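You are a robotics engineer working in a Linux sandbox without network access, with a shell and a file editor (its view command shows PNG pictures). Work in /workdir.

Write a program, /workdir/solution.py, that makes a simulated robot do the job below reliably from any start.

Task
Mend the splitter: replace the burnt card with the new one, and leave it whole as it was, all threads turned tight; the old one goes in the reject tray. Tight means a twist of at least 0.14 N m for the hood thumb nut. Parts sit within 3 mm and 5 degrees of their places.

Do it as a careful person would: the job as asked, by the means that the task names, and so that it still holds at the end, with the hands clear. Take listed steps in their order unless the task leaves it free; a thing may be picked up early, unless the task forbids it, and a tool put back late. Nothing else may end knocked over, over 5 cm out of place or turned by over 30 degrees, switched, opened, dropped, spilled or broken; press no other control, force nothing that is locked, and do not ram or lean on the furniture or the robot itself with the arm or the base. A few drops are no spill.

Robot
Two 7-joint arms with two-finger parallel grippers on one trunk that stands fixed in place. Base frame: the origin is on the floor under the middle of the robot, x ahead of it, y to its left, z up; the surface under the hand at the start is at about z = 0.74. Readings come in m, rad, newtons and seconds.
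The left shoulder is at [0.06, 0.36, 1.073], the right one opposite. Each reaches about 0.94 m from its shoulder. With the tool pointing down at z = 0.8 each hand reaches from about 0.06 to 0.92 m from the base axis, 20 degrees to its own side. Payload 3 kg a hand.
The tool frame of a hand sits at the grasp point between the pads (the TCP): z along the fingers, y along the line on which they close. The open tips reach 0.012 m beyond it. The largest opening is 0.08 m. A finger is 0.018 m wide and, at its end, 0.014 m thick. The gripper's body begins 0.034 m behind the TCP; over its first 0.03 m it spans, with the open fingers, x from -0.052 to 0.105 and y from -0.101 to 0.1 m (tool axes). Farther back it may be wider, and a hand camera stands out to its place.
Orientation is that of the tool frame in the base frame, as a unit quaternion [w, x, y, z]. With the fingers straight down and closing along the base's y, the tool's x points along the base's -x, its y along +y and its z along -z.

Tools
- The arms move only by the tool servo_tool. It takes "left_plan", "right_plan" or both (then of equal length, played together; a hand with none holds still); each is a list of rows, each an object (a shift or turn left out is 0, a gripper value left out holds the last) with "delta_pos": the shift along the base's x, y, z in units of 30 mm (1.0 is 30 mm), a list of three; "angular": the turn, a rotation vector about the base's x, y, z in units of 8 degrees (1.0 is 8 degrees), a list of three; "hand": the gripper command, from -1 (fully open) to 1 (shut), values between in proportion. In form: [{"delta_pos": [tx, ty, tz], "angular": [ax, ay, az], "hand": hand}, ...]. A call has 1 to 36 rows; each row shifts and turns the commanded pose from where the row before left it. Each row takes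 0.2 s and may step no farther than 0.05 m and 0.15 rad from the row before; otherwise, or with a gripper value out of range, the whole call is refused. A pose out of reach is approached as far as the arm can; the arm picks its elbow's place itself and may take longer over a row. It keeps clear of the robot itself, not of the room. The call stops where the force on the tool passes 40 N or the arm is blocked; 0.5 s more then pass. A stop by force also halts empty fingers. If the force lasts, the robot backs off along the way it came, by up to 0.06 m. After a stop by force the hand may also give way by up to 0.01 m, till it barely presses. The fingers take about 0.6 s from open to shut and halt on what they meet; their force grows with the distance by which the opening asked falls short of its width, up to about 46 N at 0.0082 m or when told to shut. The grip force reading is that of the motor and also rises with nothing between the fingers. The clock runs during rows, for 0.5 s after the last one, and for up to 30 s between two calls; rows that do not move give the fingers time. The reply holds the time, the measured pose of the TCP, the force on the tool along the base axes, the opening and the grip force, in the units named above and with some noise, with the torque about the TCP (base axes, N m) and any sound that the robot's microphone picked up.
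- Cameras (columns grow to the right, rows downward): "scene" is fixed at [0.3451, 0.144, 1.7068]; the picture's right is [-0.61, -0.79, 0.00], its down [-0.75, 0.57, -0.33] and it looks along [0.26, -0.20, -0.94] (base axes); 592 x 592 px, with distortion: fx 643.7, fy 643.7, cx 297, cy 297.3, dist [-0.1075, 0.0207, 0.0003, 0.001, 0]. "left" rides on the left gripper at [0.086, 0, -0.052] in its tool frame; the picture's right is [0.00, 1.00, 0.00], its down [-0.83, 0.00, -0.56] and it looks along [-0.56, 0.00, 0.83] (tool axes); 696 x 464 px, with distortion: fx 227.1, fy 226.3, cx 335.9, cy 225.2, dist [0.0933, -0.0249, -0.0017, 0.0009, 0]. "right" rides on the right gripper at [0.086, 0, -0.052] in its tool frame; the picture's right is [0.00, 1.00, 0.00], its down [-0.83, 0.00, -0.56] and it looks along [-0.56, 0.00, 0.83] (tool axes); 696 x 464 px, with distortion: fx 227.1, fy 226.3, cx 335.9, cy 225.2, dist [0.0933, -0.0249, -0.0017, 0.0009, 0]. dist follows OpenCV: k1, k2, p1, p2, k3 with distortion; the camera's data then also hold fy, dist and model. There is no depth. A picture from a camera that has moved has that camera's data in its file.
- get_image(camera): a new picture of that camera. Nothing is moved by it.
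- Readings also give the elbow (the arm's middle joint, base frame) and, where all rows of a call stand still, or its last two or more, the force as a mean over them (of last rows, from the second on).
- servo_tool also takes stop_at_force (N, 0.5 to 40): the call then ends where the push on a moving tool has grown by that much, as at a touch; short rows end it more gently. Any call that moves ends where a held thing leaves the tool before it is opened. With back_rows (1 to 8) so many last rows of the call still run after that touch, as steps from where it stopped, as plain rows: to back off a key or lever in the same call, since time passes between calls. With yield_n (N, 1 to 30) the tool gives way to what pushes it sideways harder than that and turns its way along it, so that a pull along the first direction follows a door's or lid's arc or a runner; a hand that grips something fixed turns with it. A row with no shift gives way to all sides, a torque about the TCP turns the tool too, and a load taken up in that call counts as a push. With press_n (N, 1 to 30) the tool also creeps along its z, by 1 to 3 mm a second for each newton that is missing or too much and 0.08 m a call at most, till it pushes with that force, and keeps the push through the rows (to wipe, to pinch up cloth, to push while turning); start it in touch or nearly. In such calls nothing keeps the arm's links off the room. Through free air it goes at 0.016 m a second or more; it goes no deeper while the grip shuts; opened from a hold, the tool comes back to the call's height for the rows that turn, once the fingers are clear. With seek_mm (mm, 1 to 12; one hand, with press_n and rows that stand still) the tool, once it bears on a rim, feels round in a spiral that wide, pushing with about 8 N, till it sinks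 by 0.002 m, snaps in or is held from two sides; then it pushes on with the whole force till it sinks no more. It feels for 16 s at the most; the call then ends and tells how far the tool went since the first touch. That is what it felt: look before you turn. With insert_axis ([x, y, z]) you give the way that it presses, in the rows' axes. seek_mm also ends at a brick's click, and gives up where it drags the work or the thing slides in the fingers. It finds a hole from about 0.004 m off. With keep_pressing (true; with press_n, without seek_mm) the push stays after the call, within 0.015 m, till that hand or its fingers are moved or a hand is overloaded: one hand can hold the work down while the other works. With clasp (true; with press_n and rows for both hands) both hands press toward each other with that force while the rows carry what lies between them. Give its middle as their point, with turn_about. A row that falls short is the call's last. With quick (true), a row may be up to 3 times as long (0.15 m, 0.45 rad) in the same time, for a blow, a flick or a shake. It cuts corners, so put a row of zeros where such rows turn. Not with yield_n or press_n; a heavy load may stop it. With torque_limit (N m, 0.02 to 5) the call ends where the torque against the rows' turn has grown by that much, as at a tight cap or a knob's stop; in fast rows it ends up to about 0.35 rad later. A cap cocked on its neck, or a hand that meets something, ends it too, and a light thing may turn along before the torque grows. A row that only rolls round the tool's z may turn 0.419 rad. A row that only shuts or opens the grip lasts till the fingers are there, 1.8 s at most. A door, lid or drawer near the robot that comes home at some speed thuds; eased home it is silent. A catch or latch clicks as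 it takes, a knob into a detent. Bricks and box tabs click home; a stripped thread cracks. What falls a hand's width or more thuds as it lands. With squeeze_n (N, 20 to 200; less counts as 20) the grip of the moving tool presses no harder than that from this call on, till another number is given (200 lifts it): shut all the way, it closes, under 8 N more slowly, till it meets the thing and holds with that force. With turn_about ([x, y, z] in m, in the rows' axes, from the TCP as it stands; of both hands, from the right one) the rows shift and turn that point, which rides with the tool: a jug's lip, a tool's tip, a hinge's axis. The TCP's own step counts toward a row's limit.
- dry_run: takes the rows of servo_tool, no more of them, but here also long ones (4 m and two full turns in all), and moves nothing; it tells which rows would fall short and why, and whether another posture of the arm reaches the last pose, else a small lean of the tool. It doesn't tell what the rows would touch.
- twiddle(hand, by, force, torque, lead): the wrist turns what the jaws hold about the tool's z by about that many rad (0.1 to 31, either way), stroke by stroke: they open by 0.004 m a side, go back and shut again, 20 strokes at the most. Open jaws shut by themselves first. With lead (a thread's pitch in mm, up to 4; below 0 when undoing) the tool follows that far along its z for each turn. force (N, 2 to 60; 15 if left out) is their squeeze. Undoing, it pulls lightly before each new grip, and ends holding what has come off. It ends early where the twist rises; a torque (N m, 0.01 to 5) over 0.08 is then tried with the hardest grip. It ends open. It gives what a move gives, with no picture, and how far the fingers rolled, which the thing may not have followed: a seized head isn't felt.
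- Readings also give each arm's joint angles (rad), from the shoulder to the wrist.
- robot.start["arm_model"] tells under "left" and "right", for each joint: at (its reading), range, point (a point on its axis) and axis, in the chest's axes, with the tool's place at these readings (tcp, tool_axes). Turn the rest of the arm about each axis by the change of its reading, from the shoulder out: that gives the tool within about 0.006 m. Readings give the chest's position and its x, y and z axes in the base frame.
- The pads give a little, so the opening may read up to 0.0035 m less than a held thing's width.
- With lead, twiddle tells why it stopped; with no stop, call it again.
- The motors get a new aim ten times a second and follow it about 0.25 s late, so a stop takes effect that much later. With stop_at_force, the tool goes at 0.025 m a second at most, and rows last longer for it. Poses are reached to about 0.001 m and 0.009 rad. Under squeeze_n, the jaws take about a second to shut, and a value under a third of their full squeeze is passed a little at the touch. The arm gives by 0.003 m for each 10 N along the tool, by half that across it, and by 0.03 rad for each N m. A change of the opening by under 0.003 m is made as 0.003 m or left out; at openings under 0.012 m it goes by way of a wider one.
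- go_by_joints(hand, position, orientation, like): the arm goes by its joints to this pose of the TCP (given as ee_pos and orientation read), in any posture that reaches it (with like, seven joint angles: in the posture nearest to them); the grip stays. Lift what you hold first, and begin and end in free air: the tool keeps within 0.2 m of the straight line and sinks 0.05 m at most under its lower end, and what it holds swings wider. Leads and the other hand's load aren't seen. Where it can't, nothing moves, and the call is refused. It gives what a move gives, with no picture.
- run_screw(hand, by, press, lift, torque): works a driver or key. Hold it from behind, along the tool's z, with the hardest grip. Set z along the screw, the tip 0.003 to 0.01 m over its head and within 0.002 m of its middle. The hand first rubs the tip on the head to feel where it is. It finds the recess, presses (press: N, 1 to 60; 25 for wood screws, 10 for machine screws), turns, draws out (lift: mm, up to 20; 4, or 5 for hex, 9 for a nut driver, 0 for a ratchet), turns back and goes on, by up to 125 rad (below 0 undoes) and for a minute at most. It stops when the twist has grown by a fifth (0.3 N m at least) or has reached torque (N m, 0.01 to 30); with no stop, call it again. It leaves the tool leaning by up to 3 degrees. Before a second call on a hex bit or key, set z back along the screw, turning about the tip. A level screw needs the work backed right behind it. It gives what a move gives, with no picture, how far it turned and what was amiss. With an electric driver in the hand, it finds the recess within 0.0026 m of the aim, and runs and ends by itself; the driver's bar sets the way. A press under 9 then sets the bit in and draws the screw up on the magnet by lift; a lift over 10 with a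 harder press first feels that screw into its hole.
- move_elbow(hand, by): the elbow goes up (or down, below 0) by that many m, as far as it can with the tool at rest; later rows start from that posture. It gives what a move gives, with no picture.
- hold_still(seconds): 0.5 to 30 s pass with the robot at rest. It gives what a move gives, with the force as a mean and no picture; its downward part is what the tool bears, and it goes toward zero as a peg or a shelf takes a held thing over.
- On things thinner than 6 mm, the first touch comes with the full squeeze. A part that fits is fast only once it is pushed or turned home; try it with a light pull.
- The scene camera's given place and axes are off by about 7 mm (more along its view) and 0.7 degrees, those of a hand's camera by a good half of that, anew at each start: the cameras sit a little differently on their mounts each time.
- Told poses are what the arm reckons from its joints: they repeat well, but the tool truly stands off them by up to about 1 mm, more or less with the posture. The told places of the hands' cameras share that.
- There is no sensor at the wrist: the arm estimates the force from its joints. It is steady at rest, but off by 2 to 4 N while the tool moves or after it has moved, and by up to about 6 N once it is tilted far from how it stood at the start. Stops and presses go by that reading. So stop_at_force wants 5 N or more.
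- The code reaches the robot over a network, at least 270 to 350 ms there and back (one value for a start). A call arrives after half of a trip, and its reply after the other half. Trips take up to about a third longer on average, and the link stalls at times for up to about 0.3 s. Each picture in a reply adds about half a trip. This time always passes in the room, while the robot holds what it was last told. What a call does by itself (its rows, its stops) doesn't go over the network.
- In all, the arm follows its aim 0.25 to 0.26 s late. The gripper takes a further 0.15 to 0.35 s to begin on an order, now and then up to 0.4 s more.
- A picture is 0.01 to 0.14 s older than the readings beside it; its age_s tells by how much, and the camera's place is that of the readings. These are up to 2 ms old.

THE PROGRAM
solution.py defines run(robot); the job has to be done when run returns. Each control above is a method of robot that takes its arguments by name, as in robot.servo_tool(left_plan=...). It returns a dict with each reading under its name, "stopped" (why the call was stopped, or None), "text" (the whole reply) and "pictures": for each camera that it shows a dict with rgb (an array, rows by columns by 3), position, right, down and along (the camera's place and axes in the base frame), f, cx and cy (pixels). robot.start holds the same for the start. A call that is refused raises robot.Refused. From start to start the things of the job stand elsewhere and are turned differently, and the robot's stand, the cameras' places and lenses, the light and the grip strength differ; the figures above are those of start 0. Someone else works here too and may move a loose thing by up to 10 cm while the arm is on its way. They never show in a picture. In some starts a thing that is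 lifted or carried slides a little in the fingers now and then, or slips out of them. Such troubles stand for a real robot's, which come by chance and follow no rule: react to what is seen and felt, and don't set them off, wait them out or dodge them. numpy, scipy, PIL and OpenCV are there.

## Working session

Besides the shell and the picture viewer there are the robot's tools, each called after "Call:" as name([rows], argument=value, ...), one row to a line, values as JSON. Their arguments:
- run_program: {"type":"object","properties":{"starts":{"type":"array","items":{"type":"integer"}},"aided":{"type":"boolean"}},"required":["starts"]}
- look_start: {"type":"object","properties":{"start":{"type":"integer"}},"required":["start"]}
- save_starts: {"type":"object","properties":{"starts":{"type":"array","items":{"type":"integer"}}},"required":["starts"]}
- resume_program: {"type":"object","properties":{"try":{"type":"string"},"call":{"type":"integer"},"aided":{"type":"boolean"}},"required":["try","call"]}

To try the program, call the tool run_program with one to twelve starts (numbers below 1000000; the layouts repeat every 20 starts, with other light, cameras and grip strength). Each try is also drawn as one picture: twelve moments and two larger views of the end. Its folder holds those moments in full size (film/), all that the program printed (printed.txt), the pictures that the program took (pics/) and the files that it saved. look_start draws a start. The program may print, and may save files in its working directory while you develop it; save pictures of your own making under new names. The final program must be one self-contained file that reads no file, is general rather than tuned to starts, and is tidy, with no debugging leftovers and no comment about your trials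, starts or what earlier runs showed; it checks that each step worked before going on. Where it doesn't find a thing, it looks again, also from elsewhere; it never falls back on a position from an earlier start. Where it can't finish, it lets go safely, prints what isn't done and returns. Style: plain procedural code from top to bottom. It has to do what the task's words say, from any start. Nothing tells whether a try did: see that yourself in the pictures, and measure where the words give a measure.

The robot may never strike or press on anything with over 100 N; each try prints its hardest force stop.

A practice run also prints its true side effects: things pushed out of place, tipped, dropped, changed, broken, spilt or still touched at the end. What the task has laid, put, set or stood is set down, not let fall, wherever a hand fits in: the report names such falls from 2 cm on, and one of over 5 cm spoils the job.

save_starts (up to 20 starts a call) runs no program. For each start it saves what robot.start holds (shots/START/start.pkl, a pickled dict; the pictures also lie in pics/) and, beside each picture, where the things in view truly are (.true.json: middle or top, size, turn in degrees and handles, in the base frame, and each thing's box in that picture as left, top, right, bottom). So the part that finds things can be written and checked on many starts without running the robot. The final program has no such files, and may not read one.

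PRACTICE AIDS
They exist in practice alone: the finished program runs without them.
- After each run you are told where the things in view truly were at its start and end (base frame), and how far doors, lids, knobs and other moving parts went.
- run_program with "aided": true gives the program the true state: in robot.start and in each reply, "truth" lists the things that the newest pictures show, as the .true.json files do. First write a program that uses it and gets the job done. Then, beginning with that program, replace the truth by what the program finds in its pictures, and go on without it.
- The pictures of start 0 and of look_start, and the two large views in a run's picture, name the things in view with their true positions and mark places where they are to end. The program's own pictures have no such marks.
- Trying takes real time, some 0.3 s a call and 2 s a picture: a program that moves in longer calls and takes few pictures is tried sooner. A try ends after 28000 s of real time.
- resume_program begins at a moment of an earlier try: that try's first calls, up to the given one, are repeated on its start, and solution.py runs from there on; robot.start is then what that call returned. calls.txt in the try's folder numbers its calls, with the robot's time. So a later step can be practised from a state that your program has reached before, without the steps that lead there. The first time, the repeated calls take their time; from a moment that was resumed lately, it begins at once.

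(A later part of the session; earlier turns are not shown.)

```bash
cd /workdir && ls -la . src dev && cat src/head.py && cat src/motion.py
```

```text
.:
total 44
drwxr-xr-x  9 agent agent 4096 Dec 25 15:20 .
drwxr-xr-x 22 root  root  4096 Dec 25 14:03 ..
drwxr-xr-x  2 agent agent 4096 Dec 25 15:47 dev
drwxr-xr-x  2 agent agent 4096 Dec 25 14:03 pics
drwxr-xr-x 23 agent agent 4096 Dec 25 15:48 runs
drwxr-xr-x 22 agent agent 4096 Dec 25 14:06 shots
-rw-r--r--  1 agent agent 6937 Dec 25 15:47 solution.py
drwxr-xr-x  2 agent agent 4096 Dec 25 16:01 src
drwxr-xr-x  3 agent agent 4096 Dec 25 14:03 start0
drwxr-xr-x  2 agent agent 4096 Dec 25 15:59 tmp

dev:
total 80
drwxr-xr-x 2 agent agent 4096 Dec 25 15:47 .
drwxr-xr-x 9 agent agent 4096 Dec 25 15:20 ..
-rw-r--r-- 1 agent agent 3804 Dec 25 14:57 base.py
-rw-r--r-- 1 agent agent  958 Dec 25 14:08 e1.py
-rw-r--r-- 1 agent agent  767 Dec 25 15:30 e10.py
-rw-r--r-- 1 agent agent  502 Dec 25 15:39 e11.py
-rw-r--r-- 1 agent agent  857 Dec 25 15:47 e12.py
-rw-r--r-- 1 agent agent  728 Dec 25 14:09 e2.py
-rw-r--r-- 1 agent agent 2190 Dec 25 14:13 e3.py
-rw-r--r-- 1 agent agent 1980 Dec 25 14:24 e4.py
-rw-r--r-- 1 agent agent 1998 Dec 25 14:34 e5.py
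-rw-r--r-- 1 agent agent 3467 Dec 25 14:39 e6.py
-rw-r--r-- 1 agent agent  278 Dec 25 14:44 e7.py
-rw-r--r-- 1 agent agent 7242 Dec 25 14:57 e8.py
-rw-r--r-- 1 agent agent  911 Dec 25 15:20 e9.py
-rw-r--r-- 1 agent agent 1308 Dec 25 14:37 geo.py
-rw-r--r-- 1 agent agent 1228 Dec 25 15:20 head.py
-rw-r--r-- 1 agent agent 1246 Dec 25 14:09 mont.py
-rw-r--r-- 1 agent agent  583 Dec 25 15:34 vt.py

src:
total 36
drwxr-xr-x 2 agent agent  4096 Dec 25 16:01 .
drwxr-xr-x 9 agent agent  4096 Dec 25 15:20 ..
-rw-r--r-- 1 agent agent  1684 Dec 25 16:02 head.py
-rw-r--r-- 1 agent agent  6370 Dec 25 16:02 motion.py
-rw-r--r-- 1 agent agent 12659 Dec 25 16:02 vision.py
"""Mend the splitter: open it, swap the burnt card for the new one, close it and tighten the nuts.

The left hand works the nuts and the hood, the right hand the cards. A pose is a pair (position, axes) in the
base frame. The chassis frame has its origin in the middle of the chassis top, y along the row of studs and
the colour marks on its -x side.
"""
import cv2
import numpy as np
from scipy.ndimage import gaussian_filter1d
from scipy.optimize import least_squares
from scipy.spatial.transform import Rotation

SHOULDERS = {"left": np.array([0.06, 0.36, 1.073]), "right": np.array([0.06, -0.36, 1.073])}
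TABLE_Z = 0.74

# Sizes of the parts in m; heights count from the chassis top.
TABLE, BOARD, HOOD_TOP, STUD_TOP, CARD_TOP = -0.055, -0.044, 0.052, 0.058, 0.045
STUD_Y, MARK_X = 0.056, -0.038
NUT_RADIUS, NUT_HEIGHT = 0.01, 0.011
SPARE_TOP = BOARD + 0.048
SLOTS = {"red": 0.03, "green": 0.0, "blue": -0.03}

# How things are gripped and carried.
TIPS = 0.012                # the fingertips beyond the TCP
NUT_GRIP = 0.0135           # the TCP over the foot of a nut
HOOD_GRIP = 0.016           # the TCP under the top of the hood
CARD_GRIP = 0.002           # the TCP under the top edge of a card
CARRY = 0.112               # the TCP over the chassis top at which any held part clears the studs
STROKE = 4.1                # the roll of one stroke on a nut, in rad

# Weights on red, green and blue that bring out a kind of surface.
DARK = (-1 / 3, -1 / 3, -1 / 3)
TINTS = {"red": (1, -0.5, -0.5), "green": (-0.5, 1, -0.5), "blue": (-0.5, -0.5, 1)}

NIL = np.zeros(3)
UP = np.array([0.0, 0.0, 1.0])
STATE = {}


class Stuck(Exception):
    """A step cannot be finished."""


# ---------------------------------------------------------------- poses and readings

def turn(x=0.0, y=0.0, z=0.0):
    return Rotation.from_rotvec([x, y, z]).as_matrix()


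def down(yaw, pitch=0.0, tilt=0.0):
    """Tool axes with the fingers down, turned by yaw, pitched about the closing line and tilted across it."""
    return turn(z=yaw) @ turn(tilt, pitch) @ np.diag([-1.0, 1.0, -1.0])


def wrap(angle, period=2 * np.pi):
    return (angle + period / 2) % period - period / 2


def yaw_of(axes):
    return np.arctan2(-axes[0, 1], axes[1, 1])


def at(pose, x=0.0, y=0.0, z=0.0):
    return pose[0] + pose[1] @ [x, y, z]


def within(pose, point):
    return pose[1].T @ (point - pose[0])


def tcp(hand):
    w, x, y, z = STATE["reading"][hand + "_orientation"]
    return np.array(STATE["reading"][hand + "_ee_pos"]), Rotation.from_quat([x, y, z, w]).as_matrix()


def width(hand):
    return STATE["reading"][hand + "_grip_width"]


def load(hand):
    """The upward force on the tool."""
    return STATE["reading"][hand + "_force"][2]


def heard(sound):
    return any(line.startswith("heard") and sound in line for line in STATE["reading"]["text"].splitlines())


def wrist(hand):
    """How far the wrist is turned from the middle of its range, anticlockwise from above."""
    angle = STATE["reading"][hand + "_joint angles"][6] - np.mean(STATE["model"][hand]["range"][6])
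    return angle if hand == "left" else -angle


# ---------------------------------------------------------------- moving

def play(hand, steps, opening=None, **options):
    """Run (shift, turn) steps and keep track of the commanded pose. True if all of them were made."""
    rows = [{"delta_pos": (way / 0.03).tolist(), "angular": (swing / np.radians(8)).tolist()} for way, swing in steps]
    if opening is not None:
        rows[0]["hand"] = float(np.clip(1 - opening / 0.04, -1, 1))
    reading = STATE["reading"] = STATE["robot"].servo_tool(**{hand + "_plan": rows}, **options)
    position, axes = STATE["aim"][hand]
    way = np.sum([way for way, _ in steps], axis=0)
    if reading["stopped"] and "stop_at_force" in options and "row's line" in reading["stopped"] and way.any():
        STATE["aim"][hand] = position + way * (way @ (tcp(hand)[0] - position)) / (way @ way), axes
        return False
    if reading["stopped"] or "out of reach" in reading["text"]:
        STATE["aim"][hand] = tcp(hand)
        return False
    for _, swing in steps:
        axes = turn(*swing) @ axes
    STATE["aim"][hand] = position + way, axes
    return True


def grip(hand, opening, squeeze=200):
    play(hand, [(NIL, NIL)], opening, squeeze_n=squeeze)


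def roll(hand, angle, step=0.41, **options):
    """Roll the hand about its own axis, anticlockwise from above."""
    count = int(np.ceil(abs(angle) / step))
    return count == 0 or play(hand, [(NIL, -STATE["aim"][hand][1][:, 2] * angle / count)] * count, **options)


def move(hand, position, axes=None, opening=None, step=0.04, **options):
    """Go in a straight line, turning the way round that the wrist allows. True if the hand got there."""
    start, start_axes = STATE["aim"][hand]
    way, change = position - start, np.eye(3) if axes is None else axes @ start_axes.T
    quaternion = Rotation.from_matrix(change).as_quat()
    twist = wrap(2 * np.arctan2(quaternion[2], quaternion[3]))
    if abs(twist) > 0.2:
        twist = wrap(twist + wrist(hand)) - wrist(hand)
    swing = Rotation.from_matrix(change @ turn(z=-twist)).as_rotvec()
    count = int(max(1, np.ceil(np.linalg.norm(way) / step), np.ceil((abs(twist) + np.linalg.norm(swing)) / 0.14)))
    turns = [turn(*swing * i / count) @ turn(z=twist * i / count) for i in range(count + 1)]
    steps = [(way / count, Rotation.from_matrix(b @ a.T).as_rotvec()) for a, b in zip(turns, turns[1:])]
    return all(play(hand, steps[i:i + 36], opening, **options) for i in range(0, count, 36))


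def rise(hand, height, **options):
    return move(hand, STATE["aim"][hand][0] + UP * height, **options)


def trim(hand):
    """While the hand hangs free, draw the record of its commanded pose toward where it is measured."""
    (position, axes), (now, now_axes) = STATE["aim"][hand], tcp(hand)
    swing = Rotation.from_matrix(now_axes @ axes.T).as_rotvec()
    STATE["aim"][hand] = position + 0.6 * (now - position) * [1, 1, 0.5], turn(*0.6 * swing) @ axes


def travel(hand, position, axes, opening=None, height=CARRY):
    """Go up, across and down to a pose, at least at that height over the chassis top. True if the hand got there."""
    start = STATE["aim"][hand][0]
    level = max(start[2], position[2], STATE["level"] + height)
    if level > start[2] + 0.003:
        rise(hand, level - start[2], step=0.025)
    across = move(hand, np.append(position[:2], level), axes, opening)
    return across and (level < position[2] + 0.001 or move(hand, position, axes, step=0.025))


def lower(hand, position, axes, stages=(0.016, 0.008)):
    """Come down on a pose in stages that take out the aiming error. False if something is in the way."""
    for height in stages:
        if STATE["aim"][hand][0][2] > position[2] + height + 0.002:
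            if not move(hand, position + UP * height, axes, step=0.005, stop_at_force=12):
                return False
            trim(hand)
    return move(hand, position, axes, step=0.004, stop_at_force=12)


def touch(hand, depth, newtons=6):
    """Go down by at most the depth until a second push confirms a touch. True if it did."""
    floor, last = tcp(hand)[0][2] - depth, np.inf
    while tcp(hand)[0][2] > floor + 0.001:
        if rise(hand, min(floor - STATE["aim"][hand][0][2], -0.003), step=0.002, stop_at_force=newtons):
            return False
        if last - tcp(hand)[0][2] < 0.001:
            return True
        last = tcp(hand)[0][2]
    return False


def held_fast(hand):
    """Pull lightly: True if what the hand holds does not come along."""
    start = tcp(hand)[0][2]
    for _ in range(3):
        before = tcp(hand)[0][2]
        rise(hand, 0.005, step=0.0025, stop_at_force=6)
        if tcp(hand)[0][2] - start > 0.003:
            return False
        if tcp(hand)[0][2] - before < 0.001:
            break
    return True


def withdraw(hand):
    """Go back to where the hand is out of the other one's way."""
    travel(hand, SHOULDERS[hand] + [0.36, 0, 0], down(0), 0.08)
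```

```bash
cd /workdir && cat src/vision.py && cat dev/vt.py && cat dev/head.py && cat tmp/a.py
```

```text
# ---------------------------------------------------------------- pictures

def mounted(picture, error):
    """The picture with its camera moved by the error of the mount (shift and turn, in camera axes)."""
    axes = np.array([picture["right"], picture["down"], picture["along"]], float).T
    return dict(picture, eye=picture["position"] + axes @ error[:3], axes=axes @ turn(*error[3:6]))


def look(hand):
    play(hand, [(NIL, NIL)] * 2)
    picture = mounted(STATE["robot"].get_image(camera=hand)["pictures"][hand], STATE["mount"][hand])
    return dict(picture, rgb=picture["rgb"].astype(np.float32))


def project(picture, points):
    local = (points - picture["eye"]) @ picture["axes"]
    depth = np.maximum(local[..., 2], 1e-4)
    x, y = local[..., 0] / depth, local[..., 1] / depth
    k1, k2, p1, p2, k3 = picture["dist"]
    r2 = np.minimum(x * x + y * y, 3.5)
    gain = 1 + r2 * (k1 + r2 * (k2 + r2 * k3))
    return np.stack([picture["f"] * (x * gain + 2 * p1 * x * y + p2 * (r2 + 2 * x * x)) + picture["cx"],
                     picture["fy"] * (y * gain + p1 * (r2 + 2 * y * y) + 2 * p2 * x * y) + picture["cy"]], -1)


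def sample(picture, pixels):
    pixels = np.clip(pixels, -10, 2000).astype(np.float32)
    return cv2.remap(picture["rgb"], pixels[..., 0], pixels[..., 1], cv2.INTER_CUBIC, borderValue=(128, 128, 128))


def grid(size, grain):
    """The x of the rows and the y of the columns of a plane view."""
    x, y = [(np.arange(n) - (n - 1) / 2) * grain for n in np.round(np.asarray(size) / grain).astype(int)]
    return x[:, None], y[None, :]


def plane_view(picture, pose, size, grain):
    """What the picture shows on the x-y plane of a frame."""
    x, y = grid(size, grain)
    return sample(picture, project(picture, pose[0] + x[..., None] * pose[1][:, 0] + y[..., None] * pose[1][:, 1]))


def purity(colours, colour):
    return colours @ TINTS[colour] / (colours.sum(-1) + 20)


def search(picture, pattern, pose, radius, yaws=(0.0,), count=1, grain=0.001):
    """The best matches of a flat pattern in the plane of a pose, as (score, pose).

    A pattern is its size, the tints to compare and its patches (x, y, size x, size y, colour) on a grey
    ground; a patch without size y is a disc.
    """
    size, tints, patches = pattern
    x, y = grid(size, grain)
    template = np.full((x.size, y.size, 3), 128.0)
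    for at_x, at_y, size_x, size_y, colour in patches:
        dx, dy = np.abs(x - at_x), np.abs(y - at_y)
        depth = np.minimum(size_x / 2 - dx, size_y / 2 - dy) if size_y else size_x / 2 - np.hypot(dx, dy)
        template += np.clip(depth / grain + 0.5, 0, 1)[..., None] * (np.array(colour) - template)
    template = (template @ np.transpose(tints)).astype(np.float32)
    matches = []
    for yaw in yaws:
        axes = pose[1] @ turn(z=yaw)
        view = plane_view(picture, (pose[0], axes), np.array(size) + 2 * radius, grain) @ np.transpose(tints)
        # Added grain keeps faint shading from scoring like a real contrast.
        view += np.random.default_rng(0).normal(0, 6, view.shape)
        scores = cv2.matchTemplate(view.astype(np.float32), template, cv2.TM_CCOEFF_NORMED)
        for _ in range(count):
            row, column = np.unravel_index(scores.argmax(), scores.shape)
            offset = (np.array([row, column]) - (np.array(scores.shape) - 1) / 2) * grain
            matches.append((float(scores[row, column]), (at((pose[0], axes), *offset), axes)))
            cv2.circle(scores, (int(column), int(row)), int(0.012 / grain), -1, -1)
    best = []
    for score, match in sorted(matches, key=lambda match: -match[0]):
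        if len(best) < count and all(np.linalg.norm(match[0] - other[0]) > 0.01 for _, other in best):
            best.append((score, match))
    return best


def box_outline(x, y, size_x, size_y, tint, pitch=0.002):
    """Rows of (point, tangent, tint) anticlockwise round a rectangle inside which the tint is stronger."""
    corners = np.array([[1, 1, 0], [-1, 1, 0], [-1, -1, 0], [1, -1, 0]]) * [size_x / 2, size_y / 2, 0] + [x, y, 0]
    rows = []
    for a, b in zip(corners, np.roll(corners, -1, 0)):
        length = np.linalg.norm(b - a)
        count = int(np.clip(length / pitch, 2, 16))
        rows += [[*(a + (b - a) * (i + 1) / (count + 1)), *((b - a) / length), *tint] for i in range(count)]
    return np.array(rows)


def find_edges(picture, outline, pose, reach):
    """Look across an outline for its edges: the model points, pixels and normals of those that show."""
    points = pose[0] + outline[:, :3] @ pose[1].T
    pixels = project(picture, points)
    tangent = project(picture, points + 1e-4 * outline[:, 3:6] @ pose[1].T) - pixels
    normal = np.stack([tangent[:, 1], -tangent[:, 0]], 1) / (np.linalg.norm(tangent, axis=1)[:, None] + 1e-12)
    offsets = np.arange(-reach - 1, reach + 1.01, 0.25)
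    colours = sample(picture, pixels[:, None] + normal[:, None] * offsets[:, None])
    slope = 4 * gaussian_filter1d(np.einsum("ijk,ik->ij", colours, outline[:, 6:]), 2, order=1, mode="nearest")
    near = (slope * (1 - 0.3 * (offsets / reach) ** 2))[:, 4:-4].argmax(1)[:, None] + np.arange(9)
    crest = np.take_along_axis(slope, near, 1)
    weight = np.maximum(crest - 0.5 * crest[:, 4:5], 1e-9)
    found = (weight * offsets[near]).sum(1) / weight.sum(1)
    shows = (crest[:, 4] > 5) & np.all((pixels > 4) & (pixels < np.array(picture["rgb"].shape[1::-1]) - 5), 1)
    return outline[shows, :3], (pixels + normal * found[:, None])[shows], normal[shows]


def misfit(picture, edges, pose):
    points, pixels, normal = edges
    return np.sum((project(picture, pose[0] + points @ pose[1].T) - pixels) * normal, 1)


def fit_outline(picture, outline, guess, slack, reaches=(3, 2, 1.5)):
    """Fit a pose to the edges of an outline; it may leave the guess by about the slack (shift and turn).

    Gives the share of the outline that was found, the pose and the edges. A seventh unknown takes up how
    blur makes all edges look wider or narrower.
    """
    slack = np.append(np.maximum(slack, 1e-7), 0.25)
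    scaled = np.zeros(7)

    def pose_at(scaled):
        return at(guess, *scaled[:3] * slack[:3]), guess[1] @ turn(*scaled[3:6] * slack[3:6])

    def offsets(scaled):
        return misfit(picture, edges, pose_at(scaled)) + scaled[6] * slack[6]

    def errors(scaled):
        return np.append(np.arcsinh(2 * np.tanh(offsets(scaled) / (0.8 * reach)) * 1.5), scaled)

    for reach in reaches:
        rows = outline(within(pose_at(scaled), picture["eye"])) if callable(outline) else outline
        edges = find_edges(picture, rows, pose_at(scaled), reach)
        scaled = least_squares(errors, scaled, max_nfev=20).x
    close = np.abs(offsets(scaled)) < 0.7
    return close.sum() / len(rows), pose_at(scaled), tuple(part[close] for part in edges)


def best_fit(fits, least):
    """The (share, pose, edges) that explains the most of its outline, or None if that is too little."""
    best = max(fits, key=lambda fit: fit[0], default=None)
    return best if best is not None and best[0] >= least else None


# ---------------------------------------------------------------- recognising the parts

PAINT = {"red": (170, 45, 35), "green": (25, 115, 50), "blue": (20, 70, 150)}
ANY_YAW = np.radians(np.arange(-180, 180, 4))
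HALF_TURN = np.radians(np.arange(-88, 90, 4))
MARK_PATTERN = (0.016, 0.09), list(TINTS.values()), [(0, y, 0.007, 0.014, PAINT[c]) for c, y in SLOTS.items()]
MARKS = np.vstack([box_outline(MARK_X, y, 0.007, 0.014, TINTS[c]) for c, y in SLOTS.items()])
VENT_PATTERN = (0.05, 0.088), [DARK], [(0, 0.008 * i, 0.034, 0.0024, NIL) for i in range(-4, 5)]
VENTS = np.vstack([box_outline(0, 0.008 * i, 0.034, 0.0024, DARK, 0.004) for i in range(-4, 5)])
NUT_PATTERN = (0.034, 0.034), [DARK], [(0, 0, 0.022, None, NIL)]
TRAY_PATTERN = (0.136, 0.11), [TINTS["red"]], [(0, 0, 0.114, 0.089, PAINT["red"])]
# A card's frame: the origin in the middle of its top edge, z toward that edge, y out of its bare face.
FACE = np.array([[-1.0, 0, 0], [0, 0, 1], [0, 1, 0]])


def yaws_for(radius, wide):
    """Close to where a thing is expected, only its expected turn is tried."""
    return np.radians([-6, -3, 0, 3, 6]) if radius < 0.03 else wide


def nut_outline(eye):
    """The silhouette of a nut as seen from the eye, in the frame of its middle."""
    angles = np.linspace(0, 2 * np.pi, 48, endpoint=False)
    out = np.stack([np.cos(angles), np.sin(angles), 0 * angles], 1)
    points = out * NUT_RADIUS + np.where(out @ eye > NUT_RADIUS, -0.5, 0.5)[:, None] * NUT_HEIGHT * UP
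    return np.hstack([points, np.cross(UP, out), np.tile(DARK, (len(out), 1))])


def card_outline(colour):
    """The body of a card, seen from above and from the side of its bare face."""
    rows = box_outline(0, -0.018, 0.044, 0.036, TINTS[colour])
    rows[:, 2] = np.where(rows[:, 1] > -1e-4, -0.0008, 0.0008)
    return np.hstack([rows[:, :3] @ FACE, rows[:, 3:6] @ FACE, rows[:, 6:]])


def find_chassis(picture, pose, radius):
    matches = search(picture, MARK_PATTERN, (at(pose, MARK_X), pose[1]), radius, yaws_for(radius, ANY_YAW), 2)
    fit = best_fit([fit_outline(picture, MARKS, (at(match, -MARK_X), match[1]), [0.002, 0.002, 0, 0, 0, 0.04])
                    for score, match in matches if score > 0.5], 0.6)
    return fit and fit[1]


def fit_hood(picture, pose, radius, heights=(0.0,), tilt=0.03):
    """The hood's top by its vents; each match is also tried one vent further, as they look alike."""
    score, match = max((search(picture, VENT_PATTERN, (at(pose, z=height), pose[1]), radius,
                               yaws_for(radius, HALF_TURN))[0] for height in heights), key=lambda found: found[0])
    return best_fit([fit_outline(picture, VENTS, (at(match, y=0.008 * i), match[1]), [0.004] * 3 + [tilt, tilt, 0.04])
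                     for i in (0, -1, 1) if score > 0.4], 0.75)


def find_hood(picture, pose, radius):
    fit = fit_hood(picture, pose, radius, (-0.006, 0, 0.006))
    return fit and fit[1]


def find_nut(picture, pose, radius, others=()):
    """The nut nearest to the pose, at any of the heights at which one can lie, other than the known ones."""
    levels = STATE["level"] + np.array([BOARD, TABLE, 0, HOOD_TOP]) + NUT_HEIGHT / 2
    fits = [fit_outline(picture, nut_outline, match, [0.004, 0.004, 0.003, 0, 0, 0])
            for level in (levels if radius > 0.03 else [pose[0][2]])
            for score, match in search(picture, NUT_PATTERN, (np.append(pose[0][:2], level), np.eye(3)), radius, count=4)
            if score > 0.6]
    nuts = [nut for share, nut, _ in fits
            if share > 0.7 and all(np.linalg.norm((nut[0] - other)[:2]) > 0.014 for other in others)]
    return min(nuts, key=lambda nut: np.linalg.norm(nut[0] - pose[0]), default=None)


def find_tray(picture, pose, radius):
    score, match = search(picture, TRAY_PATTERN, pose, max(radius, 0.04), HALF_TURN[::2], grain=0.002)[0]
    return (match[0], pose[1]) if score > 0.65 else None


def find_spare(picture, pose, radius, colour):
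    """The card that stands in its holder, from the side of its bare face."""
    pattern = (0.06, 0.05), [TINTS[colour]], [(0, 0, 0.044, 0.014, PAINT[colour])]
    matches = search(picture, pattern, (at(pose, z=-0.018), pose[1]), radius, count=3)
    fit = best_fit([fit_outline(picture, card_outline(colour), (at(match, dx, dy, 0.018), match[1]),
                                [0.004, 0.004, 0.0003, 0, 0, 0.03], (4, 2, 1.5))
                    for score, match in matches if score > 0.35 and np.linalg.norm(match[0] - STATE["chassis"][0]) > 0.1
                    for dx in (-0.004, 0, 0.004) for dy in (-0.003, 0.003)], 0.65)
    return fit and fit[1]


def fit_card(picture, colour, pose, radius):
    """A card that is free to shift and turn in its own plane."""
    pattern = (0.06, 0.05), [TINTS[colour]], [(0, 0, 0.044, 0.036, PAINT[colour])]
    match = search(picture, pattern, (at(pose, z=-0.018), pose[1] @ FACE), radius, np.radians([-16, -8, 0, 8, 16]))[0][1]
    return best_fit([fit_outline(picture, card_outline(colour), (at(match, y=0.018 + dz), match[1] @ FACE),
                                 [0.003, 0, 0.003, 0, 0.1, 0]) for dz in (0, 0.002)], 0.55)


def scorched_share(picture, colour):
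    """How much of the upper face of the card in this colour's slot has lost its colour."""
    chassis = STATE["chassis"]
    face = plane_view(picture, (at(chassis, 0, SLOTS[colour], CARD_TOP - 0.012), chassis[1] @ FACE), (0.038, 0.018), 0.001)
    strength = face @ TINTS[colour]
    return float(np.mean(strength < 0.4 * np.percentile(strength, 85))) if np.percentile(strength, 85) > 20 else np.nan


import glob,pickle,sys,time
import numpy as np, cv2
from scipy.optimize import least_squares
from scipy.ndimage import gaussian_filter1d
from scipy.spatial.transform import Rotation
np.set_printoptions(suppress=True,linewidth=200,precision=2)
STATE={}; NIL=np.zeros(3)
def L(f): return pickle.load(open(f,'rb'))
def save(f,im): cv2.imwrite(f,np.clip(np.ascontiguousarray(im[...,::-1]),0,255).astype(np.uint8))
def T(d,name): return [t for t in d['truth'] if t['name']==name and 'centre' in t]
def load(*names):
    for n in names: exec(open(f'/workdir/src/{n}.py').read(),globals())
import pickle, numpy as np, cv2
from scipy.spatial.transform import Rotation
np.set_printoptions(suppress=True,linewidth=200)
STATE={}; NIL=np.zeros(3)
LOG=[]
def log(*a):
    with open('log.txt','a') as f: print(*a,file=f)
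def extra(r): return [l[:90] for l in r['text'].split('\n') if not l.startswith(('left_','right_','chest','time','left j','right j','stops so far'))]
def show(h,tag=''):
    r=STATE['reading']; p,R=tcp(h)
    log(f"[{tag}] t={r['time']:.1f} p={np.round(p*1000,1)} aim={np.round((STATE['aim'][h][0]-p)*1000,1)} rv={np.round(np.degrees(Rotation.from_matrix(R@down(0).T).as_rotvec()),1)} F={r[h+'_force']} Mz={r[h+'_moment'][2]} w={r[h+'_grip_width']} {extra(r) or ''}")
def begin(robot):
    STATE.update(robot=robot,reading=robot.start); STATE['aim']={h:tcp(h) for h in ('left','right')}
def snap(c,tag):
    r=STATE['robot'].get_image(camera=c)
    d=dict(r['pictures'][c]); d['truth']=r.get('truth'); d['cam']=c
    if c!='scene': d['tool']=tcp(c); d['w']=width(c)
    pickle.dump(d,open(f'snap_{tag}.pkl','wb'))
    return d
def tr(d,*names):
    for t in d['truth']:
        if any(n==t['name'] for n in names) and 'centre' in t: log('     T',t['name'],t['centre'],t['yaw'],t['tilt'],t['foot_top_z'])
exec(open('dev/vt.py').read()); load('head','motion','vision')
ML=np.r_[np.array([-2.3,-4.15,0])/1000,np.radians([0.05,0.26,-0.48])]
R='runs/010_start0/'
I=np.eye(3)
STATE.update(level=0.795,chassis=(np.array([0.615,0.07,0.795]),I))
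def P(f,m=None):
    d=L(glob.glob(R+f'snap_{f:02d}*')[0]); p=mounted(d,(ML if d['cam']=='left' else np.zeros(6)) if m is None else m); p['rgb']=p['rgb'].astype(np.float32); return p
def pr(tag,f):
    t=time.time(); x=f(); t=time.time()-t
    sh=''
    if x is not None and len(x)==3: sh=round(x[0],2); x=x[1]
    print(tag,None if x is None else (x[0]*1000,np.degrees(Rotation.from_matrix(x[1]).as_rotvec())),sh,f'{t:.2f}s')
C=STATE['chassis']
for f in (1,2,15,16,20,22,30,31,43,54): pr(f'chassis {f}',lambda:find_chassis(P(f),C,0.02))
pr('chassis wide',lambda:find_chassis(P(16),(C[0]+[0.05,0.08,0],I),0.25))
for f in (1,11,39): pr(f'hood {f}',lambda:find_hood(P(f),(at(C,z=.052),I),0.02))
for f in (34,35): pr(f'hood {f}',lambda:find_hood(P(f),(np.array([0.6,0.28,0.803]),I),0.12))
for f in (12,13,14,36,37,38):
    p=P(f); pr(f'held hood {f}',lambda:fit_hood(p,(p['tool'][0]+UP*.012,I),0.015,(-0.008,-0.004,0))); print('      ',p['tool'][0]*1000)
for f in (40,41,47,48): pr(f'nut {f}',lambda:find_nut(P(f),(np.array([0.56,0.25,0.7565]),I),0.12))
pr('nut on',lambda:find_nut(P(54),(at(C,0,.056,.0575),I),0.02))
for f in (23,25,26,27,16): pr(f'tray {f}',lambda:find_tray(P(f),(np.array([0.62,-0.15,0.765]),I),0.12))
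for f in (1,15,16,29): pr(f'spare {f}',lambda:find_spare(P(f),(np.array([0.6,-0.1,0.799]),I),0.12,'green'))
pr('held card',lambda:fit_card(P(31),'green',(np.array([0.615,0.07,0.907]),I),0.015))
pr('red card',lambda:fit_card(P(31),'red',(np.array([0.615,0.10,0.84]),I),0.008))
pr('red card',lambda:fit_card(P(15),'red',(np.array([0.615,0.10,0.84]),I),0.008))
print([scorched_share(P(15),c) for c in SLOTS])
```

```bash
cd /workdir && cat dev/base.py && cat dev/e8.py
```

```text
import os, pickle, time
import numpy as np, cv2
np.set_printoptions(suppress=True)
from scipy.spatial.transform import Rotation as Rot

DOWN = np.array([[-1.,0,0],[0,1,0],[0,0,-1]])
S = {}; AIM={}
def rz(a): return Rot.from_rotvec([0,0,a]).as_matrix()
def ry(a): return Rot.from_rotvec([0,a,0]).as_matrix()
def rx(a): return Rot.from_rotvec([a,0,0]).as_matrix()
def yaw(a): return rz(np.radians(a))@DOWN
def pose(h):
    r=S['last']; q=r[h+'_orientation']
    return np.array(r[h+'_ee_pos']), Rot.from_quat([q[1],q[2],q[3],q[0]]).as_matrix()
def note(r,tag=''):
    if 'left_ee_pos' in r: S['last']=r
    return r
def extra(r): return [l[:110] for l in r['text'].split('\n') if not l.startswith(('left_','right_','chest','time','left j','right j','stops so far'))]
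def show(h,tag=''):
    r=S['last']; p,R=pose(h)
    print(f"[{tag}] t={r['time']:.1f} p={np.round(p*1000,1)} rv={np.round(np.degrees(Rot.from_matrix(R@DOWN.T).as_rotvec()),1)} F={r[h+'_force']} Mz={r[h+'_moment'][2]} w={r[h+'_grip_width']} g={r[h+'_grasp_force']} {extra(r) or ''}")
def hv(w): return float(np.clip(1-2*w/0.08,-1,1))
def sync(h): AIM[h]=[*pose(h),1]
def row(d=(0,0,0),a=(0,0,0),w=None):
    r={'delta_pos':(np.array(d)/0.03).tolist(),'angular':(np.array(a)/np.radians(8)).tolist()}
    if w is not None: r['hand']=hv(w)
    return r
def rows(h,rs,**kw):
    r=note(S['robot'].servo_tool(**{h+'_plan':rs},**kw))
    if r['stopped'] or 'press_n' in kw or 'yield_n' in kw: sync(h)
    else:
        for x in rs:
            AIM[h][0]=AIM[h][0]+np.array(x['delta_pos'])*0.03
            AIM[h][1]=Rot.from_rotvec(np.array(x['angular'])*np.radians(8)).as_matrix()@AIM[h][1]
    return r
def move(h,p=None,R=None,w=None,step=0.04,tail=0,**kw):
    p0,R0,_=AIM[h]
    p=p0 if p is None else np.array(p,float)
    R=R0 if R is None else R
    d=p-p0
    q=Rot.from_matrix(R@R0.T).as_quat(); tws=2*np.arctan2(q[2],q[3])
    q7=S['last'][h+'_joint angles'][6]; sg=1 if h=='left' else -1
    tws=min((tws+k*2*np.pi for k in (-1,0,1)),key=lambda t:abs(q7+sg*t+0.785))
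    sw=Rot.from_matrix(R@R0.T@rz(-tws)).as_rotvec()
    n=int(max(1,np.ceil(np.linalg.norm(d)/step),np.ceil(np.linalg.norm(sw)/0.1)))
    rs=[]
    if abs(tws)+np.linalg.norm(sw)>0.14*n+0.3 and R0[2,2]<-0.999:
        m=int(np.ceil(abs(tws)/0.41)); rs=[row(a=R0[:,2]*-tws/m,w=w) for _ in range(m)]
        R1=Rot.from_rotvec(R0[:,2]*-tws).as_matrix()@R0
        sw=Rot.from_matrix(R@R1.T).as_rotvec(); tws=0
    n=int(max(n,np.ceil((abs(tws)+np.linalg.norm(sw))/0.14)))
    Rs=[Rot.from_rotvec(sw*i/n).as_matrix()@rz(tws*i/n) for i in range(n+1)]
    rs+=[row(d/n,Rot.from_matrix(Rs[i+1]@Rs[i].T).as_rotvec(),w) for i in range(n)]
    r=rows(h,rs+[row() for _ in range(tail)],**kw)
    if not r['stopped'] and np.linalg.norm(d)>0.01 and not kw:
        AIM[h][2]=min(AIM[h][2]+1,8); k=1/AIM[h][2]; pm,Rm=pose(h)
        AIM[h][0]=AIM[h][0]+k*(pm-AIM[h][0])
        AIM[h][1]=Rot.from_rotvec(k*Rot.from_matrix(Rm@AIM[h][1].T).as_rotvec()).as_matrix()@AIM[h][1]
    return r
def grip(h,w,**kw): return rows(h,[row(w=w)],**kw)
def snap(c,tag):
    r=S['robot'].get_image(camera=c)
    d=dict(r['pictures'][c]); d['truth']=r.get('truth'); d['cam']=c
    if c!='scene': d['tool']=pose(c); d['w']=S['last'][c+'_grip_width']
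    pickle.dump(d,open(f'snap_{tag}.pkl','wb'))
    return d
def begin(robot):
    S['robot']=robot; S['last']=robot.start; sync('left'); sync('right')
def truth(name,r=None):
    r=r or S['robot'].start
    return [x for x in r['truth'] if x['name']==name and 'centre' in x]
def tr(d,*names):
    for t in d['truth']:
        if any(n==t['name'] for n in names) and 'centre' in t: print('     T',t['name'],t['centre'],t['yaw'],t['tilt'],t['foot_top_z'])
def tw(h,**kw):
    r=note(S['robot'].twiddle(hand=h,**kw)); sync(h); show(h,'tw'); return r
CNT=[0]
def look(h,tag,*names):
    CNT[0]+=1
    d=snap(h,f'{CNT[0]:02d}_{tag}'); tr(d,*names); return d
def near(d,name,p):
    ts=truth(name,d)
    return min(ts,key=lambda t:np.linalg.norm(np.array(t['centre'])-p)) if ts else None
def mv(h,*a,**k):
    r=move(h,*a,**k)
    if extra(r) and not 'changed by as much' in str(r['stopped']): show(h,'EVENT'); print('   ',r['stopped'])
    return r
def held(h,lo): return S['last'][h+'_grip_width']>lo
def inhand(h,tag,name):
    d=look(h,tag); p,R=pose(h); t=near(d,name,p)
    if t: print('   inhand',tag,np.round(R.T@(np.array(t['centre'])-p)*1000,1),t['yaw'],t['tilt'],'w',S['last'][h+'_grip_width'],t['centre'])
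    else: print('   inhand',tag,'not seen')
    return d,t
def touch(h,z,f=5):
    p=AIM[h][0]; r=mv(h,[p[0],p[1],z],step=0.004,stop_at_force=f); show(h,'touch'); return r
def pick_nut(h,P):
    for i in range(3):
        mv(h,[P[0],P[1]-0.03,0.885],yaw(-90),w=0.036); d=look(h,'nutfar','hood thumb nut')
        t=near(d,'hood thumb nut',P); P=np.array(t['centre'])
        mv(h,[P[0],P[1],P[2]+0.04]); d=look(h,'nutnear')
        t=near(d,'hood thumb nut',P); P=np.array(t['centre'])
        mv(h,[P[0],P[1],P[2]+0.0085],step=0.015); grip(h,0); inhand(h,'nutgrip','hood thumb nut')
        mv(h,[P[0],P[1],0.88])
        if held(h,0.01): return True
def stroke(h,sg):
    ax=-AIM[h][1][:,2]
    return rows(h,[row(w=0)]+[row(a=ax*sg*0.415) for _ in range(10)])
def run(robot):
    begin(robot)
    H=np.array(truth('card hood')[0]['centre']); H[2]=0
    h='left'
    for yw,dx,dy,z in [(0,0.03,0,0.93),(55,0,0,0.90),(-90,0,-0.01,0.9),(-160,-0.01,0,0.92)]:
        mv(h,H+[dx,dy,z],yaw(yw)); d=look(h,'cal')
    H=np.array(truth('card hood',d)[0]['centre']); H[2]=0
    parks=[H+[-0.06,0.17,0.756],H+[-0.06,0.24,0.756]]
    for sg,P in zip((1,-1),parks):
        N=H+[0,0.056*sg,0]
        mv(h,N+[0,0,0.89],yaw(-90),w=0.034); look(h,'overnut')
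        mv(h,N+[0,0,0.868]); touch(h,0.855)
        mv(h,N+[0,0,0.8605])
        for i in range(12):
            mv(h,N+[0,0,0.8605+min(i*0.000667,0.005)],yaw(-190),w=0.03)
            stroke(h,1); show(h,'undo')
            if i>=5:
                z=pose(h)[0][2]; r=mv(h,AIM[h][0]+[0,0,0.005],step=0.0025,stop_at_force=6); show(h,'pull')
                if pose(h)[0][2]-z>0.003: break
            grip(h,0.03)
        p,R=pose(h)
        mv(h,p+[0,0,0.012]); inhand(h,'nutoff','hood thumb nut')
        if not held(h,0.01): print('LOST'); look('scene','lost','hood thumb nut'); return
        mv(h,[P[0],P[1],0.885],yaw(-90)); mv(h,[P[0],P[1],0.785]); inhand(h,'nutdown','hood thumb nut')
        if not held(h,0.01): print('LOST'); look('scene','lost','hood thumb nut'); return
        touch(h,0.758); grip(h,0.034); mv(h,[P[0],P[1],0.89])
    K=H+[0.02,0.24,0]
    for i in range(3):
        mv(h,H+[0,0,0.89],yaw(-90),w=0.08); look(h,'overhood')
        mv(h,H+[0,0,0.835],step=0.02); grip(h,0); inhand(h,'hoodgrip','card hood')
        mv(h,H+[0,0,0.902],step=0.015); inhand(h,'hoodup','card hood')
        if held(h,0.05): break
    mv(h,K+[0,0,0.902]); mv(h,K+[0,0,0.803]); inhand(h,'hooddown','card hood')
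    if not held(h,0.05): print('LOST'); look('scene','lost','card hood')
    else: touch(h,0.78,6)
    grip(h,0.08); mv(h,K+[0,0,0.92])
    mv(h,H+[0,0,0.90]); look(h,'cards')
    mv(h,H+[-0.05,0.3,0.98])
    h='right'
    for yw,dx,dy,z in [(0,0.03,0,0.92),(-55,0,0,0.90),(90,0,0.01,0.9),(150,-0.01,0,0.92)]:
        mv(h,H+[dx,dy,z],yaw(yw)); d=look(h,'rcal'); show(h)
    mv(h,H+[0,0,0.9],yaw(0),w=0.014)
    mv(h,H+[0,0,0.862]); look(h,'overburnt')
    mv(h,H+[0,0,0.838],step=0.005,stop_at_force=8); grip(h,0); show(h); inhand(h,'burntgrip','burnt card')
    mv(h,H+[0,0,0.85],step=0.003); mv(h,H+[0,0,0.905],step=0.02); inhand(h,'burntup','burnt card')
    mv(h,H+[0.03,-0.22,0.905]); d,t=inhand(h,'tray','burnt card'); tr(d,'reject tray')
    t=truth('reject tray',d)[0]; T=np.array(t['centre']); T[2]=0
    a=(t['yaw']+90+90)%180-90
    R=rz(np.radians(a))@rx(np.radians(25))@DOWN
    mv(h,T+[0,0,0.88],R); mv(h,T+[0,0,0.81]); inhand(h,'burntdown','burnt card')
    touch(h,0.785); grip(h,0.02)
    mv(h,AIM[h][0]+rz(np.radians(a))@[0,-0.018,-0.014],step=0.004,stop_at_force=6)
    mv(h,AIM[h][0]+[0,0,0.05]); mv(h,T+[0,0,0.88],yaw(0)); look(h,'intray','burnt card','reject tray')
    C=H+[-0.035,-0.160,0]
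    mv(h,C+[0.0,-0.05,0.87],yaw(0),w=0.014); look(h,'newside')
    mv(h,C+[0,0,0.83]); look(h,'newover')
    mv(h,C+[0,0,0.797],step=0.005,stop_at_force=8); grip(h,0); inhand(h,'newgrip','card')
    mv(h,C+[0,0,0.905],step=0.02); inhand(h,'newup','card')
    mv(h,H+[0,0,0.905]); inhand(h,'newhover','card')
    if not held(h,0.0003): print('LOST'); look('scene','lost','card'); return
    mv('left',H+[0,0.19,0.93],rx(np.radians(-20))@yaw(-90)); look('left','side')
    mv(h,H+[0,0,0.856],step=0.02); inhand(h,'newlow','card')
    touch(h,0.835,8)
    for i in range(8):
        F=np.array(S['last'][h+'_force'])
        r=rows(h,[row([F[0]*0.0001-0.0002,F[1]*0.0001-0.00015,-0.0015]),row(),row()]); show(h,'press')
        if 'snap' in r['text'] or r[h+'_force'][2]>28: break
    grip(h,0.014); show(h); mv(h,H+[0,0,0.89],step=0.02); look(h,'seated','card')
    mv(h,H+[-0.1,-0.33,1.0])
    h='left'
    for i in range(3):
        mv(h,K+[0,0,0.9],yaw(-90),w=0.08); d=look(h,'hoodfar','card hood')
        t=truth('card hood',d)[0]; P=np.array(t['centre'])
        mv(h,P+[0,0,0.07],yaw((t['yaw']+180)%180-180)); look(h,'hoodnear')
        mv(h,P+[0,0,0.014],step=0.02); grip(h,0); inhand(h,'hoodgrip','card hood')
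        mv(h,[P[0],P[1],0.902]); 
        if held(h,0.05): break
    mv(h,H+[0.04,0,0.902],yaw(-90)); d,t=inhand(h,'hoodhover','card hood'); tr(d,'splitter chassis')
    if not held(h,0.05): print('LOST'); look('scene','lost','card hood'); return
    H=np.array(truth('splitter chassis',d)[0]['centre'])+[0.002,0,0]; H[2]=0
    off=np.array(t['centre'])-pose(h)[0]; off[2]=0
    mv(h,H-off+[0,0,0.902]); mv(h,H-off+[0,0,0.85],step=0.01,stop_at_force=8); inhand(h,'hoodlow','card hood')
    touch(h,0.828,8); grip(h,0.08); mv(h,H+[0,0,0.9]); look(h,'hoodon','card hood')
    for sg,P in zip((1,-1),parks):
        N=H+[0,0.056*sg,0]
        pick_nut(h,P)
        mv(h,N+[0,0,0.88],yaw(20)); d,t=inhand(h,'nuthover','hood thumb nut')
        if not held(h,0.01): print('LOST'); look('scene','lost','hood thumb nut'); return
        touch(h,0.858); inhand(h,'nuton','hood thumb nut')
        z0=pose(h)[0][2]
        rows(h,[row(a=[0,0,-0.3])]*12,press_n=4); show(h,'turn')
        z=pose(h)[0][2]; r=mv(h,AIM[h][0]+[0,0,0.005],step=0.0025,stop_at_force=6); show(h,'pull')
        if pose(h)[0][2]-z>0.003: print('NOT ENGAGED'); return
        for i in range(6):
            grip(h,0.03); mv(h,N+[0,0,z0-0.001-i*0.000667],yaw(50),w=0.03)
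            stroke(h,-1); show(h,'do')
        grip(h,0.03); inhand(h,'before tw','hood thumb nut'); mv(h,N+[0,0,0.8612],yaw(0),w=0.03)
        for i in range(4):
            r=tw(h,by=31,force=20,torque=0.2,lead=1.0); inhand(h,'tw','hood thumb nut')
            if r['stopped']: print(r['stopped']); break
        mv(h,AIM[h][0]+[0,0,0.03]); mv(h,N+[0,0,0.9],yaw(-90))
    mv(h,H+[0.03,0,0.93],yaw(0)); look(h,'end','hood thumb nut','card hood')
```

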